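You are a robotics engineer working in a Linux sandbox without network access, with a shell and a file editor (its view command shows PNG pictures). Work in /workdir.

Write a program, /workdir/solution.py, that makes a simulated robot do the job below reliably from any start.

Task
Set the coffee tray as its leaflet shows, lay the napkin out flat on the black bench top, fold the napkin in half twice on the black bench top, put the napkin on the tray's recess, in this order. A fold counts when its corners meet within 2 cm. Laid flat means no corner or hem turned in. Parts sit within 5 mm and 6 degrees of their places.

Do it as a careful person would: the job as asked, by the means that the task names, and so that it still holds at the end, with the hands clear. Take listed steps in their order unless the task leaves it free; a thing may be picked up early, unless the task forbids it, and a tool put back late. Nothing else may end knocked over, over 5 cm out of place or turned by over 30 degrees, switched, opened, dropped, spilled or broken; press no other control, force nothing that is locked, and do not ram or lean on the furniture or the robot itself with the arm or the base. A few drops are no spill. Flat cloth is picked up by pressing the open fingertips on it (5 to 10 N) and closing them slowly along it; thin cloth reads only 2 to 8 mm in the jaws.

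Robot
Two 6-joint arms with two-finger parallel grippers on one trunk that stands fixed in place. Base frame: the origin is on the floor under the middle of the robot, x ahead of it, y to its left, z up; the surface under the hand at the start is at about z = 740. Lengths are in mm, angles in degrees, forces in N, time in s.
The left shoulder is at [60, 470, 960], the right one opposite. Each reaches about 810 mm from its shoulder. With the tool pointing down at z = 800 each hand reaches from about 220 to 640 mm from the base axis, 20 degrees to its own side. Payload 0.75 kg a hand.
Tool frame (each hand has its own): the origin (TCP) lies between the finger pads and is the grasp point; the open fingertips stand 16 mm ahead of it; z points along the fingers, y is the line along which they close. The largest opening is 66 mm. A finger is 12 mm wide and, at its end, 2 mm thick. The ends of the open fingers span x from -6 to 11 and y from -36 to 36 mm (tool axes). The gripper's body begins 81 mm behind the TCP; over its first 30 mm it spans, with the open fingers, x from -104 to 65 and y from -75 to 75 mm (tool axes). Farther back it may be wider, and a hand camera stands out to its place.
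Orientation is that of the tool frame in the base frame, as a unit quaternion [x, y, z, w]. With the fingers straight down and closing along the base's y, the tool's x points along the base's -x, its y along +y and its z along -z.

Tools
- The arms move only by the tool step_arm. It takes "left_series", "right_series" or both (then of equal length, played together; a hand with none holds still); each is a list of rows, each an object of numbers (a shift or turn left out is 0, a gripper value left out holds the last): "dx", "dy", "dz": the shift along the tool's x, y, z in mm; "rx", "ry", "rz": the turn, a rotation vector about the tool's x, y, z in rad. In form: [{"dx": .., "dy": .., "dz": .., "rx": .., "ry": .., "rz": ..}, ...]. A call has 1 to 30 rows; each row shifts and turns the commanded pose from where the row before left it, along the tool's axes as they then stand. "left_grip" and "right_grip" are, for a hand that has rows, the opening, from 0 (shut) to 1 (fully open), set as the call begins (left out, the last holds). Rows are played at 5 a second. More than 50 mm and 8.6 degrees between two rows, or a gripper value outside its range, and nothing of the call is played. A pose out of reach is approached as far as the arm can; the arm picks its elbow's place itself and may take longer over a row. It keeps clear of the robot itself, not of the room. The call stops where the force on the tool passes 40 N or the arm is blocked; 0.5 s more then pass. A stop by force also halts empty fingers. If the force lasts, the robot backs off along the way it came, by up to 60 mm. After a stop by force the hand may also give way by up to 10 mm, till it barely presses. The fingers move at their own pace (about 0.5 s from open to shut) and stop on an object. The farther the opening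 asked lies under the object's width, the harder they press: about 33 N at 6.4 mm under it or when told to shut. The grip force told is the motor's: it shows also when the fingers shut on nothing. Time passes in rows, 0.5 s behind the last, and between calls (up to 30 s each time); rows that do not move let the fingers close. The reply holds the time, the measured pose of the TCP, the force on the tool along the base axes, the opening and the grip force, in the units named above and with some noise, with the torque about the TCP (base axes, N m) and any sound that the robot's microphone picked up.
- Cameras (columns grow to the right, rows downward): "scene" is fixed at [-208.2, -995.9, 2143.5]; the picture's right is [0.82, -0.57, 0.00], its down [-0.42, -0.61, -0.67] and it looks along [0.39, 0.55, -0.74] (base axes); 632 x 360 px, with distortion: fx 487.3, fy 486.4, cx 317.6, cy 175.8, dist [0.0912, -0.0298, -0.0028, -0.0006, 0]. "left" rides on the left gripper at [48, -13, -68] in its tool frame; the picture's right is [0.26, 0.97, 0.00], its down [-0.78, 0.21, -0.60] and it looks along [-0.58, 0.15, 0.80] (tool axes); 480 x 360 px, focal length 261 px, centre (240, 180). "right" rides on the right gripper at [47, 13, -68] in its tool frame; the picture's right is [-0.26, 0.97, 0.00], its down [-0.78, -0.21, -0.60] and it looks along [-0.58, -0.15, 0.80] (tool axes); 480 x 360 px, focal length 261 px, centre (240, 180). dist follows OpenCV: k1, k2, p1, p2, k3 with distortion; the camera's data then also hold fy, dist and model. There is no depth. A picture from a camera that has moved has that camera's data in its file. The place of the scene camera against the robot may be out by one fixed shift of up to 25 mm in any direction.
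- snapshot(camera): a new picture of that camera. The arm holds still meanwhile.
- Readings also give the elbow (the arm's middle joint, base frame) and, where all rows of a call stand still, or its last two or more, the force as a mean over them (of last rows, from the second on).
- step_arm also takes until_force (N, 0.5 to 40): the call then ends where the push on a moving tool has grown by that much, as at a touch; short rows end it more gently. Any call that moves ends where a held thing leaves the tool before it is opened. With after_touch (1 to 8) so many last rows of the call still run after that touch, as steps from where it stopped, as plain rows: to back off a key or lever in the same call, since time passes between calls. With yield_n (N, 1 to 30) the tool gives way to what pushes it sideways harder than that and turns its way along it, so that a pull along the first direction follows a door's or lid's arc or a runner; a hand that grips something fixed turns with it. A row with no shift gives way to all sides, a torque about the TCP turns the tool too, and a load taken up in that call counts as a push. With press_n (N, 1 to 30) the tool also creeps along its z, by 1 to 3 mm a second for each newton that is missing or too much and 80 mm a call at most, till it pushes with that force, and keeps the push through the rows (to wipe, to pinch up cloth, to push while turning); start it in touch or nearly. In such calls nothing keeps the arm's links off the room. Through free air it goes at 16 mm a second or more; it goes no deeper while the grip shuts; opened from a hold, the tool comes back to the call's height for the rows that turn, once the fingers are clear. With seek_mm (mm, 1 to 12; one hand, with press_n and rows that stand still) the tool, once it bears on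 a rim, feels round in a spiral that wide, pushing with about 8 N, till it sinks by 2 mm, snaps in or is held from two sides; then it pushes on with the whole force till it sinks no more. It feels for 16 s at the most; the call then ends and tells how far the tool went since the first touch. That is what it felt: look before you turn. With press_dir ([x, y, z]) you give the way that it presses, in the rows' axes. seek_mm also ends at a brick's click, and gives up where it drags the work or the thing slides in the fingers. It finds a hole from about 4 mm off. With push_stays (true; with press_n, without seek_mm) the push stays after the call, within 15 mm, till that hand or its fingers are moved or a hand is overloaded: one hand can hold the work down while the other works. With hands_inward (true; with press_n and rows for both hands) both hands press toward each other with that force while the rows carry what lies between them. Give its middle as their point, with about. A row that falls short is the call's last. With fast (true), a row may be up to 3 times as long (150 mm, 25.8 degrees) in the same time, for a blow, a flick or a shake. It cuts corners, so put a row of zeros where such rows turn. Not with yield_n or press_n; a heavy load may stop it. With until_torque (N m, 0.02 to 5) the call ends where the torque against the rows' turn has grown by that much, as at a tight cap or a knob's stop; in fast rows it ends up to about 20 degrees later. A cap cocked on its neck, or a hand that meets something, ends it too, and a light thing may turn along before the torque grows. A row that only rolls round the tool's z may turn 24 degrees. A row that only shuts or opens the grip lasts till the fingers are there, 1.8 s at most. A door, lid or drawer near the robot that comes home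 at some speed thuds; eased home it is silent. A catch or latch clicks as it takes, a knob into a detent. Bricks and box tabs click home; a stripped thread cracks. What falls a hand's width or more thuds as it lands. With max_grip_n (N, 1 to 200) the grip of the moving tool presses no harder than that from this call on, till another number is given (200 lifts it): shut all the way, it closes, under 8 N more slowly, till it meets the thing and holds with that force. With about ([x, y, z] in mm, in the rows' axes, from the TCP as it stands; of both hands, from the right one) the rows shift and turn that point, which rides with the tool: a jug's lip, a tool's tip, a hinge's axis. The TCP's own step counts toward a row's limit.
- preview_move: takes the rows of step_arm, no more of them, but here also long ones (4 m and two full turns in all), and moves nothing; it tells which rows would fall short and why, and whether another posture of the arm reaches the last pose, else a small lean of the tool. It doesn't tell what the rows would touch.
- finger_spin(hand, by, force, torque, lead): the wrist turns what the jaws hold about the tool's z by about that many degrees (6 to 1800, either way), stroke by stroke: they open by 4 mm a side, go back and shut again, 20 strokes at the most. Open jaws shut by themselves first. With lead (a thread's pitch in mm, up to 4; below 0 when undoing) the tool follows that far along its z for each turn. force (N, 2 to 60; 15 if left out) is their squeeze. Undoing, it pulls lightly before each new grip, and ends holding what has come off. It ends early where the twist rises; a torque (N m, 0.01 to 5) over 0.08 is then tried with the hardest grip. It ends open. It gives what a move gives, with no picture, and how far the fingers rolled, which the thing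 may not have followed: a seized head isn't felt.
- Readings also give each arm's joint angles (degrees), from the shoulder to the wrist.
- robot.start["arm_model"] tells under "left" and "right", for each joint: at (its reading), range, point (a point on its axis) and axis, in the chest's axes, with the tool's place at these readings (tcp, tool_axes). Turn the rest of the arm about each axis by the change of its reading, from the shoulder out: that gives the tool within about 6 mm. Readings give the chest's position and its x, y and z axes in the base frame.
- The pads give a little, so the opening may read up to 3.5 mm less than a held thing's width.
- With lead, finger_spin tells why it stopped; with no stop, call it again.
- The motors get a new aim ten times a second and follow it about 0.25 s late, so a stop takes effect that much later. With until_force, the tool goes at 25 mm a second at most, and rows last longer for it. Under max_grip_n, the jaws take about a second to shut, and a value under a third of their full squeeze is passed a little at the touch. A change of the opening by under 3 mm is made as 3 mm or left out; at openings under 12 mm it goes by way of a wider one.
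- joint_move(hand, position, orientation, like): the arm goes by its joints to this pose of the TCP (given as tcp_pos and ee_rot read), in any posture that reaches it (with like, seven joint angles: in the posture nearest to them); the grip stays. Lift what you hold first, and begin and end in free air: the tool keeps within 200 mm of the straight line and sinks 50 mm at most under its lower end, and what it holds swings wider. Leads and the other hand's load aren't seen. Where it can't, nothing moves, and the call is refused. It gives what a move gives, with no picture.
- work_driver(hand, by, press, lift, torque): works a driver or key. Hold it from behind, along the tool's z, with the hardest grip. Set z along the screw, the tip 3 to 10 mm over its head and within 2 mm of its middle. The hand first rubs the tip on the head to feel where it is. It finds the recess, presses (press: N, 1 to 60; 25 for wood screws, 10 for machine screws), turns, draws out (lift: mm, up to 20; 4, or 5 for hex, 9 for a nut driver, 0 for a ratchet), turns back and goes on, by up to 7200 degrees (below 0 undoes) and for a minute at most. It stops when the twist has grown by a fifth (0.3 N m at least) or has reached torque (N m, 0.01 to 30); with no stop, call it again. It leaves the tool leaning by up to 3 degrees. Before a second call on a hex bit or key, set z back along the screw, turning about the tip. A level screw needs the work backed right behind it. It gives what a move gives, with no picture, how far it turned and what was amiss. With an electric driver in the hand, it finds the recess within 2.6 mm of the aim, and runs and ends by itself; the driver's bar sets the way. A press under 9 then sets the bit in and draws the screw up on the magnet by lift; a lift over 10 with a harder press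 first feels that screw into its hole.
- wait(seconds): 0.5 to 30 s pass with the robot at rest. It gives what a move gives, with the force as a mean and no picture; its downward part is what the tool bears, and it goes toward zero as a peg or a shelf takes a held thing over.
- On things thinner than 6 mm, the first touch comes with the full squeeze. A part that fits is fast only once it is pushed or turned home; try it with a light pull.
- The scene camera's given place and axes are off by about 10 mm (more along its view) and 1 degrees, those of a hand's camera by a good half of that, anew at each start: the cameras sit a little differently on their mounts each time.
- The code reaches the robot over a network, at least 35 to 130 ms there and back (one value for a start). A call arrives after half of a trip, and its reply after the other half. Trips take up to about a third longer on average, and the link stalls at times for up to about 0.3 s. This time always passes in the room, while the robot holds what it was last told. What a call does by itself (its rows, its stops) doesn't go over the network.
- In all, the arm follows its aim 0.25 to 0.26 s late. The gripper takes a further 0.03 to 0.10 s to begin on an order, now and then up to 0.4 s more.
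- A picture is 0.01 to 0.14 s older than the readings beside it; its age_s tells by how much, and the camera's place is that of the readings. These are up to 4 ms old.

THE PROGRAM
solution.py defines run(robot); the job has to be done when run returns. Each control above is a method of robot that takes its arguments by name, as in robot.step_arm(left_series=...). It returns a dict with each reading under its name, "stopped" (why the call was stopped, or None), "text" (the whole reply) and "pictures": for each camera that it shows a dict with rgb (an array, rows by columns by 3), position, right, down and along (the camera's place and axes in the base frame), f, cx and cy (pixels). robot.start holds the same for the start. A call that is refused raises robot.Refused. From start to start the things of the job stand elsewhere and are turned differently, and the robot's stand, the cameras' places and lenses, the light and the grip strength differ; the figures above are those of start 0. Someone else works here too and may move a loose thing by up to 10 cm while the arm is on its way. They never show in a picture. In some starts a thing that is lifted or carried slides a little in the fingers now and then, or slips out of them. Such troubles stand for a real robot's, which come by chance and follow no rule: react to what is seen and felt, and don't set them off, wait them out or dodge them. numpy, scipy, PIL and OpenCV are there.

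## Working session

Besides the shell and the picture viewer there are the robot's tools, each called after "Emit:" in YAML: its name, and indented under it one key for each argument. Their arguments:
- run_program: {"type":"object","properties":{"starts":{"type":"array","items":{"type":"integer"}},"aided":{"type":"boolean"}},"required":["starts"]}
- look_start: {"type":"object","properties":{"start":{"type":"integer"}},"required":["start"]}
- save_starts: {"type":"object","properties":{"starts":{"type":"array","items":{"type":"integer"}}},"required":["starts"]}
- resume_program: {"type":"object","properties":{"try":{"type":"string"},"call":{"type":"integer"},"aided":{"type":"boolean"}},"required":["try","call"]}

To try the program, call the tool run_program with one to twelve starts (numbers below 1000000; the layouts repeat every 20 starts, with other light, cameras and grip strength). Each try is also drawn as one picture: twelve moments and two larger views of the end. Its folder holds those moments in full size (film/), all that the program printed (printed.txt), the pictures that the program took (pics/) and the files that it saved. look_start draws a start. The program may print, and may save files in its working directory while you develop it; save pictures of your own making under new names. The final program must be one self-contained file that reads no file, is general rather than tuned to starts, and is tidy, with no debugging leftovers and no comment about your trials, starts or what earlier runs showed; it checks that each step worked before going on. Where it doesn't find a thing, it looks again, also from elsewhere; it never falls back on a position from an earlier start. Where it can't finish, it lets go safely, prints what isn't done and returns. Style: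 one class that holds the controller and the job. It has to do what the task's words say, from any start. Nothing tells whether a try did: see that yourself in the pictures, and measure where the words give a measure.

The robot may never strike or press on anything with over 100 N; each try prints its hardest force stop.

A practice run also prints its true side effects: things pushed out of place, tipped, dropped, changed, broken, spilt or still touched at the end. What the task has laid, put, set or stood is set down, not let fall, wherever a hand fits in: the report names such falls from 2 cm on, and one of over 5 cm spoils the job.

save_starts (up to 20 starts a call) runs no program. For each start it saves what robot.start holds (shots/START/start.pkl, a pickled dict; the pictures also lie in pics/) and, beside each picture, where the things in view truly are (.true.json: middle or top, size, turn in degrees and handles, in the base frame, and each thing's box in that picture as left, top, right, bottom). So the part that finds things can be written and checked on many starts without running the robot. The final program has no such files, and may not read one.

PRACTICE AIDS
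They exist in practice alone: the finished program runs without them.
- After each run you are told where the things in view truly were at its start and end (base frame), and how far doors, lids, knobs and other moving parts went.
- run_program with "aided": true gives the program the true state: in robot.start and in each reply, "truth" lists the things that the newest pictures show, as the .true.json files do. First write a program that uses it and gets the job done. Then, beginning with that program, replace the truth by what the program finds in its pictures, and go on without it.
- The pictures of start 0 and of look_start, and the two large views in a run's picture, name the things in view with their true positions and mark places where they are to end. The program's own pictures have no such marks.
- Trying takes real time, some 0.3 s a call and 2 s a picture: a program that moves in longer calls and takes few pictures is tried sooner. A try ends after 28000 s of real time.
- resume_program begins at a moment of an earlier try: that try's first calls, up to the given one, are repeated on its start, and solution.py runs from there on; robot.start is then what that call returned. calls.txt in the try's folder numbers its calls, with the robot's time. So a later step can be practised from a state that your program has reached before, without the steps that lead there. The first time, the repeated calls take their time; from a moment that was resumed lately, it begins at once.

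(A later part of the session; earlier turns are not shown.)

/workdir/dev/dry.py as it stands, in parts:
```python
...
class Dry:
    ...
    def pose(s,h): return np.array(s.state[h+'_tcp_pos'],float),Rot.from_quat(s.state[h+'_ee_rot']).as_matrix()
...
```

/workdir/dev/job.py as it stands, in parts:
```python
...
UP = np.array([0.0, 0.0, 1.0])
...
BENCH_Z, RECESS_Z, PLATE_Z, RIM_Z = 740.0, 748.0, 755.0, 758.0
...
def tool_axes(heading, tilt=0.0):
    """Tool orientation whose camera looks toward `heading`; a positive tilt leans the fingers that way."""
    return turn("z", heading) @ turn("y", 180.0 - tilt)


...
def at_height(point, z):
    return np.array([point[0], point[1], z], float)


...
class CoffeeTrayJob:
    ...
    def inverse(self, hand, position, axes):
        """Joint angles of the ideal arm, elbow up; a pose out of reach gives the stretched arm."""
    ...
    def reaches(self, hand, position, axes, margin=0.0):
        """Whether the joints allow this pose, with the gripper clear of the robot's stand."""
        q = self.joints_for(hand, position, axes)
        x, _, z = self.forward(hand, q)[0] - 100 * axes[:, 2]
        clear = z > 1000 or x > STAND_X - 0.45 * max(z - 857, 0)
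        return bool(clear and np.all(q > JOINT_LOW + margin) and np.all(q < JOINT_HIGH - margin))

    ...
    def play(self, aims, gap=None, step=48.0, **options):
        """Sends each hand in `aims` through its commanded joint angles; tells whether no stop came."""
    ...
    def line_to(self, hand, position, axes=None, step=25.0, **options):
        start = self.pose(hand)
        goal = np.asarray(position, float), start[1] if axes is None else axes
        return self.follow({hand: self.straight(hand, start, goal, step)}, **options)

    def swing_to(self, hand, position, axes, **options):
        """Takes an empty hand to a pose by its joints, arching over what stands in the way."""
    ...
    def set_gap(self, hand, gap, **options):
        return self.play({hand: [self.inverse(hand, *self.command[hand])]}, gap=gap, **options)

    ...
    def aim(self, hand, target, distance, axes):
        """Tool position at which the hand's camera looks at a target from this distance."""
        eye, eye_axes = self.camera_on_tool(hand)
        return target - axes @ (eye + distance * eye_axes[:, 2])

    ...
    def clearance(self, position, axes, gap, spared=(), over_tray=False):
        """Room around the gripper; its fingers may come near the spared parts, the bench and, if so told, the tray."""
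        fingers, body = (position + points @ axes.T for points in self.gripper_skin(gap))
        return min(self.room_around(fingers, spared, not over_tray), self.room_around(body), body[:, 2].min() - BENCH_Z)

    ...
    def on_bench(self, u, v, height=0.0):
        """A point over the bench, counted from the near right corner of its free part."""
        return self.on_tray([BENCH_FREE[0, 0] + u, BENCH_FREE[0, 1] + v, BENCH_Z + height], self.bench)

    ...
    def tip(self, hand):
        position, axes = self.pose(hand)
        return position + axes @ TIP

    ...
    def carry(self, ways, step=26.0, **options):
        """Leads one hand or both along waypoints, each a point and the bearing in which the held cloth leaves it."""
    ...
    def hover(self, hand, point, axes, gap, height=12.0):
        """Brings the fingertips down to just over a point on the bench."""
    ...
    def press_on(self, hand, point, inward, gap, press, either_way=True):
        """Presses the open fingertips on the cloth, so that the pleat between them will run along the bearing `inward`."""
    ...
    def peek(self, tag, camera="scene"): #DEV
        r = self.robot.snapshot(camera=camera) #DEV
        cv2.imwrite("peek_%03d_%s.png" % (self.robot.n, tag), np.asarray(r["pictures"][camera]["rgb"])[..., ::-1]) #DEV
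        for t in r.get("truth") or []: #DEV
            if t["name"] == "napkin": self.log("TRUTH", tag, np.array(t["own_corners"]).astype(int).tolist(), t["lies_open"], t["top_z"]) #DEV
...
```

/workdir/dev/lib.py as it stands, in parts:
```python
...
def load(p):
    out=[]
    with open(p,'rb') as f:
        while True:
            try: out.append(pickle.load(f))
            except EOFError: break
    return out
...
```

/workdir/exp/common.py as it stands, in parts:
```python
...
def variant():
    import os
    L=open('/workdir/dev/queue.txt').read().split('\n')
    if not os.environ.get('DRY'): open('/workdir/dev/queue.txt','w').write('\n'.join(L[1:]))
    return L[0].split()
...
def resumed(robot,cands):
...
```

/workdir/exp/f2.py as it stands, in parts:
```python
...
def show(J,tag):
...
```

```bash
cd /workdir; cat > exp/f4.py <<'E'
exec(open('/workdir/exp/common.py').read())
exec(open('/workdir/exp/f2.py').read().split('def run')[0].split('\n',1)[1])
def run(robot):
    v=variant(); print(v)
    J=resumed(robot,[('095_start2','f1_140')])
    P=dict(d=118,gap=62,press=7,to=26); P.update(eval('dict(%s)'%' '.join(v))); P=Record(**P)
    way=180; point=J.on_bench(30+P.d,165)
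    A=tool_axes(-130,0)
    def view(tag):
        pos,ax=J.pose('left'); J.line_to('left',pos+60*UP)
        tgt=J.on_bench(175,165,10)
        for h,t in [(h,t) for t in (25,15,5,0,-10) for h in (180,-165,-150)]:
            B=tool_axes(h,t); p=J.aim('left',tgt,150,B); p[2]=max(p[2],785)
            if J.reaches('left',p,B,1) and J.clearance(p,B,66)>10: break
        else: print('none')
        print(h,t); J.swing_to('left',p,B,gap=66,rest=2,max_grip_n=200); J.peek(tag,'left'); show(J,tag)
    J.press_on('left',point,0,P.gap,P.press); A=J.pose('left')[1]
    J.play({'left':[J.inverse('left',*J.command['left'])]*4},gap=P.to,max_grip_n=7); show(J,'soft'); here=J.tip('left')
    view('a')
    J.hover('left',at_height(here,BENCH_Z),A,30,8); show(J,'back'); J.set_gap('left',0,max_grip_n=200); show(J,'firm'); J.peek('firm','left')
    J.set_gap('left',24); view('b')
    J.hover('left',at_height(here,BENCH_Z),A,30,8); show(J,'back'); J.set_gap('left',0,max_grip_n=200); show(J,'firm')
    J.carry({'left':[(point+120*UP,0),(point+190*UP,0)]},rest=2); show(J,'hang')
E
printf 'x=1\n' > dev/queue.txt; python3 dev/build.py exp/f4.py >/dev/null;  DRY="095_start2 f1_140" python3 dev/dry.py 095_start2 144 2>&1 | tail -12 | cut -c1-100
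```

```text
['x=1']
soft      155  20  1 |  165  24  1 |  174 313  4 |  169 310  1 | top 15 gap 26.0 35.7 [11, 289, 7, 2
-150 25
a         155  20  1 |  165  24  1 |  174 313  4 |  169 310  1 | top 15 gap 66.0 35.7 [11, 289, 7, 2
back      155  20  1 |  165  24  1 |  174 313  4 |  169 310  1 | top 15 gap 30.0 35.7 [11, 289, 7, 2
firm      155  20  1 |  165  24  1 |  174 313  4 |  169 310  1 | top 15 gap 2 35.7 [11, 289, 7, 290]
-150 25
b         155  20  1 |  165  24  1 |  174 313  4 |  169 310  1 | top 15 gap 66.0 35.7 [11, 289, 7, 2
back      155  20  1 |  165  24  1 |  174 313  4 |  169 310  1 | top 15 gap 30.0 35.7 [11, 289, 7, 2
firm      155  20  1 |  165  24  1 |  174 313  4 |  169 310  1 | top 15 gap 2 35.7 [11, 289, 7, 290]
hang      155  20  1 |  165  24  1 |  174 313  4 |  169 310  1 | top 15 gap 2 35.7 [11, 289, 7, 290]
dry ok: calls 49 rows 717 cpu 0
```

```bash
cd /workdir; printf 'x=1\n' > dev/queue.txt
```

```text
(no output)
```

Emit:
resume_program:
  try: "095_start2"
  call: 140
  aided: true

```text
start 2: the program ran to its end; ended at 308 s after 23 calls; force stops 0; side effects: ct napkin is still touched; picture: runs/106_start2/film.png
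truly, at the start (base frame, mm): small water glass middle [723.0, -265.0, 776.0], turned 140.0 degrees; brass candle dish middle [681.0, -425.0, 746.0], turned 75.0 degrees; mini pumpkin middle [696.0, -350.0, 763.0], turned 99.0 degrees; red sugar pot middle [354.0, -461.0, 759.0], turned -77.0 degrees; little cream jug middle [536.0, -343.0, 766.0], turned 96.0 degrees; little saucer middle [430.0, -359.0, 748.0], turned 71.0 degrees; green coffee cup middle [300.0, -361.0, 765.0], turned -79.0 degrees; wooden sugar lid middle [494.0, -455.0, 753.0], turned -147.0 degrees; night light candle middle [602.0, -407.0, 751.0], turned 108.0 degrees; napkin middle [416.0, 140.0, 760.0], its own corners [[466.0, 237.0, 741.0], [413.0, 145.0, 741.0], [336.0, 71.0, 741.0], [308.0, 143.0, 741.0]], 22% lying open; black bench top top [545.0, -67.0, 740.0], turned 90.0 degrees; tray's recess top [391.0, -172.0, 748.0], turned -90.0 degrees; oak coffee tray middle [460.0, -172.0, 749.0], turned -90.0 degrees; pin frog middle [315.0, -535.0, 750.0], turned -90.0 degrees; raffia spool middle [395.0, -535.0, 754.0], turned -90.0 degrees; stem tape middle [475.0, -535.0, 749.0], turned -90.0 degrees
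truly, at the end (base frame, mm): small water glass middle [723.0, -265.0, 776.0], turned 140.0 degrees; brass candle dish middle [681.0, -425.0, 746.0], turned 75.0 degrees; mini pumpkin middle [696.0, -350.0, 763.0], turned 99.0 degrees; red sugar pot middle [354.0, -461.0, 759.0], turned -77.0 degrees; little cream jug middle [536.0, -343.0, 766.0], turned 96.0 degrees; little saucer middle [430.0, -359.0, 748.0], turned 71.0 degrees; green coffee cup middle [300.0, -361.0, 765.0], turned -79.0 degrees; wooden sugar lid middle [494.0, -455.0, 753.0], turned -147.0 degrees; night light candle middle [602.0, -407.0, 751.0], turned 108.0 degrees; napkin middle [375.0, 111.0, 860.0], its own corners [[433.0, 123.0, 784.0], [441.0, 124.0, 813.0], [455.0, 145.0, 828.0], [448.0, 100.0, 817.0]], 9% lying open; black bench top top [545.0, -67.0, 740.0], turned 90.0 degrees; pin frog middle [315.0, -535.0, 750.0], turned -90.0 degrees; raffia spool middle [395.0, -535.0, 754.0], turned -90.0 degrees; tray leaflet middle [739.0, 113.0, 873.0], turned -90.0 degrees; oak coffee tray middle [460.0, -172.0, 749.0], turned -90.0 degrees; stem tape middle [475.0, -535.0, 749.0], turned -90.0 degrees
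truly, parts that move: brown box inner wall turns from 90 (shut) to 0 (open) degrees: -0 at the start, -0 to -0 on the way, -0 at the end
['x=1']
('095_start2', 'f1_140') 0.7
soft      171  39  1 |  179  45  1 |  188 287  4 |  183 284  1 | top 23 gap 25.5 35.7 [10, 242, 7, 245] 249
-150 25
a         171  40  1 |  180  46  1 |  188 287  4 |  183 284  1 | top 25 gap 66.0 35.7 [11, 241, 7, 244] 248
back      171  40  1 |  180  46  1 |  188 287  4 |  183 284  1 | top 25 gap 29.9 35.7 [11, 241, 7, 244] 248
firm      171  35  1 |  190  70  1 |  199 268  4 |  192 270  1 | top 25 gap 2.4 35.7 [40, 198, 8, 236] 236
-150 25
b         171  33  1 |  190  65  1 |  199 270  4 |  192 271  1 | top 27 gap 66.0 35.7 [37, 205, 8, 239] 239
back      171  33  1 |  190  65  1 |  199 271  4 |  192 273  1 | top 21 gap 29.9 35.7 [37, 206, 8, 241] 241
firm      171  33  1 |  190  64  1 |  202 266  5 |  194 268  1 | top 22 gap 4.1 35.7 [36, 202, 9, 236] 236
hang      175 180 44 |  190 157 77 |  197 202 88 |  183 181 73 | top 201 gap 3.9 35.7 [43, 47, 29, 30] 54
```

```bash
cd /workdir; python3 - <<'E'
import glob,cv2,numpy as np
F=sorted(glob.glob('runs/106_start2/peek_*'))
R=[cv2.resize(cv2.imread(f)[20:260,100:380],None,fx=2,fy=2,interpolation=cv2.INTER_CUBIC) for f in F]
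cv2.imwrite('/tmp/m.png',np.clip(np.hstack(R)*1.3,0,255).astype(np.uint8))
E
```

```text
(no output)
```

View /tmp/m.png

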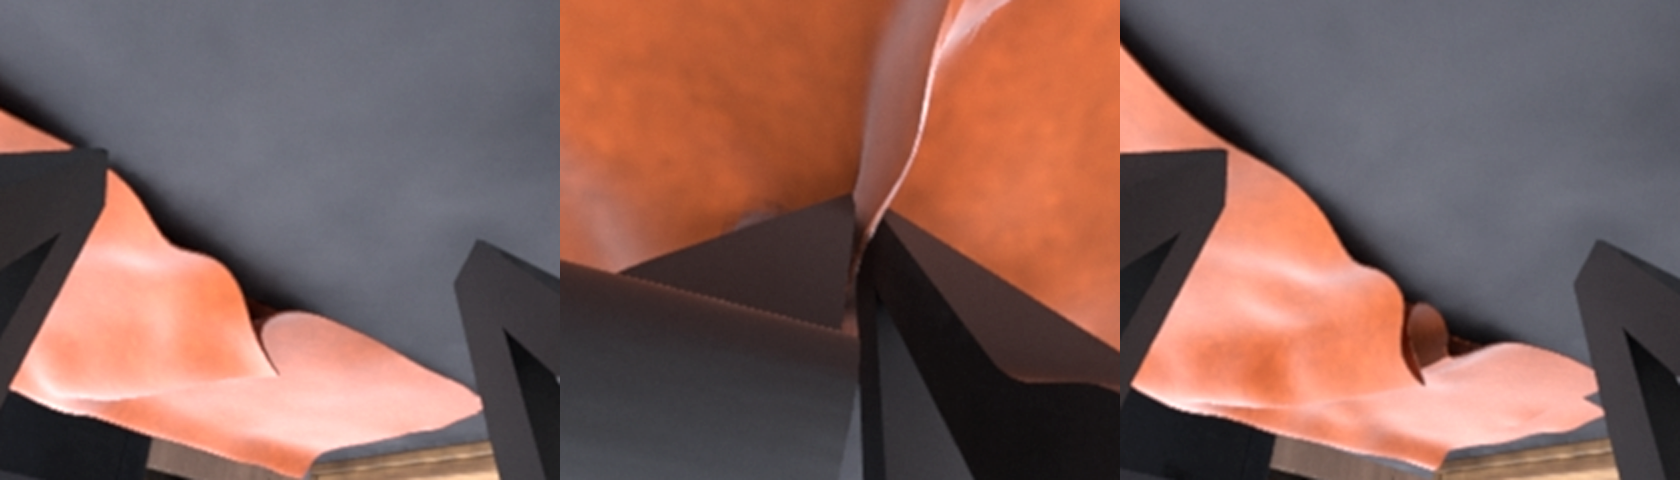

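```bash
cd /workdir; python3 - <<'E'
import cv2,numpy as np,json,glob
ims=[]
for s in (0,2,13,5,8,17):
    f=glob.glob(f'shots/{s}/pics/*scene.png')[0]; ims.append(cv2.resize(cv2.imread(f)[0:220,0:400],None,fx=1.3,fy=1.3))
a=np.vstack([np.hstack(ims[:3]),np.hstack(ims[3:])])
b=[cv2.imread(f) for f in ('runs/095_start2/map_119_survey.png','runs/095_start7/map_083_survey.png','runs/095_start12/map_122_survey.png') if glob.glob(f)]
b=np.hstack([x[:470,:510] for x in b]); b=cv2.copyMakeBorder(b,0,0,0,max(0,a.shape[1]-b.shape[1]),0)[:,:a.shape[1]]
cv2.imwrite('/tmp/m.png',np.vstack([a,b]))
for s in range(20):
    t=json.load(open(glob.glob(f'shots/{s}/pics/*scene.true.json')[0])); t=t if isinstance(t,list) else t.get('things',t)
    print(s,[(x['name'][:12],x.get('centre') or x.get('top'),x.get('size')) for x in t if 'bench' in x['name'] or 'oak' in x['name']]) if s in(0,2,13,7) else 0
E
```

```text
0 [('black bench ', [545.0, 33.0, 740.0], [790.0, 580.0]), ('oak coffee t', [460.0, -72.0, 749.0], [230.0, 344.0, 18.0])]
2 [('black bench ', [545.0, -67.0, 740.0], [790.0, 580.0]), ('oak coffee t', [460.0, -172.0, 749.0], [230.0, 344.0, 18.0])]
7 [('black bench ', [545.0, -67.0, 740.0], [790.0, 580.0]), ('oak coffee t', [460.0, -172.0, 749.0], [230.0, 344.0, 18.0])]
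13 [('black bench ', [545.0, 133.0, 740.0], [790.0, 580.0]), ('oak coffee t', [460.0, 28.0, 749.0], [230.0, 344.0, 18.0])]
```

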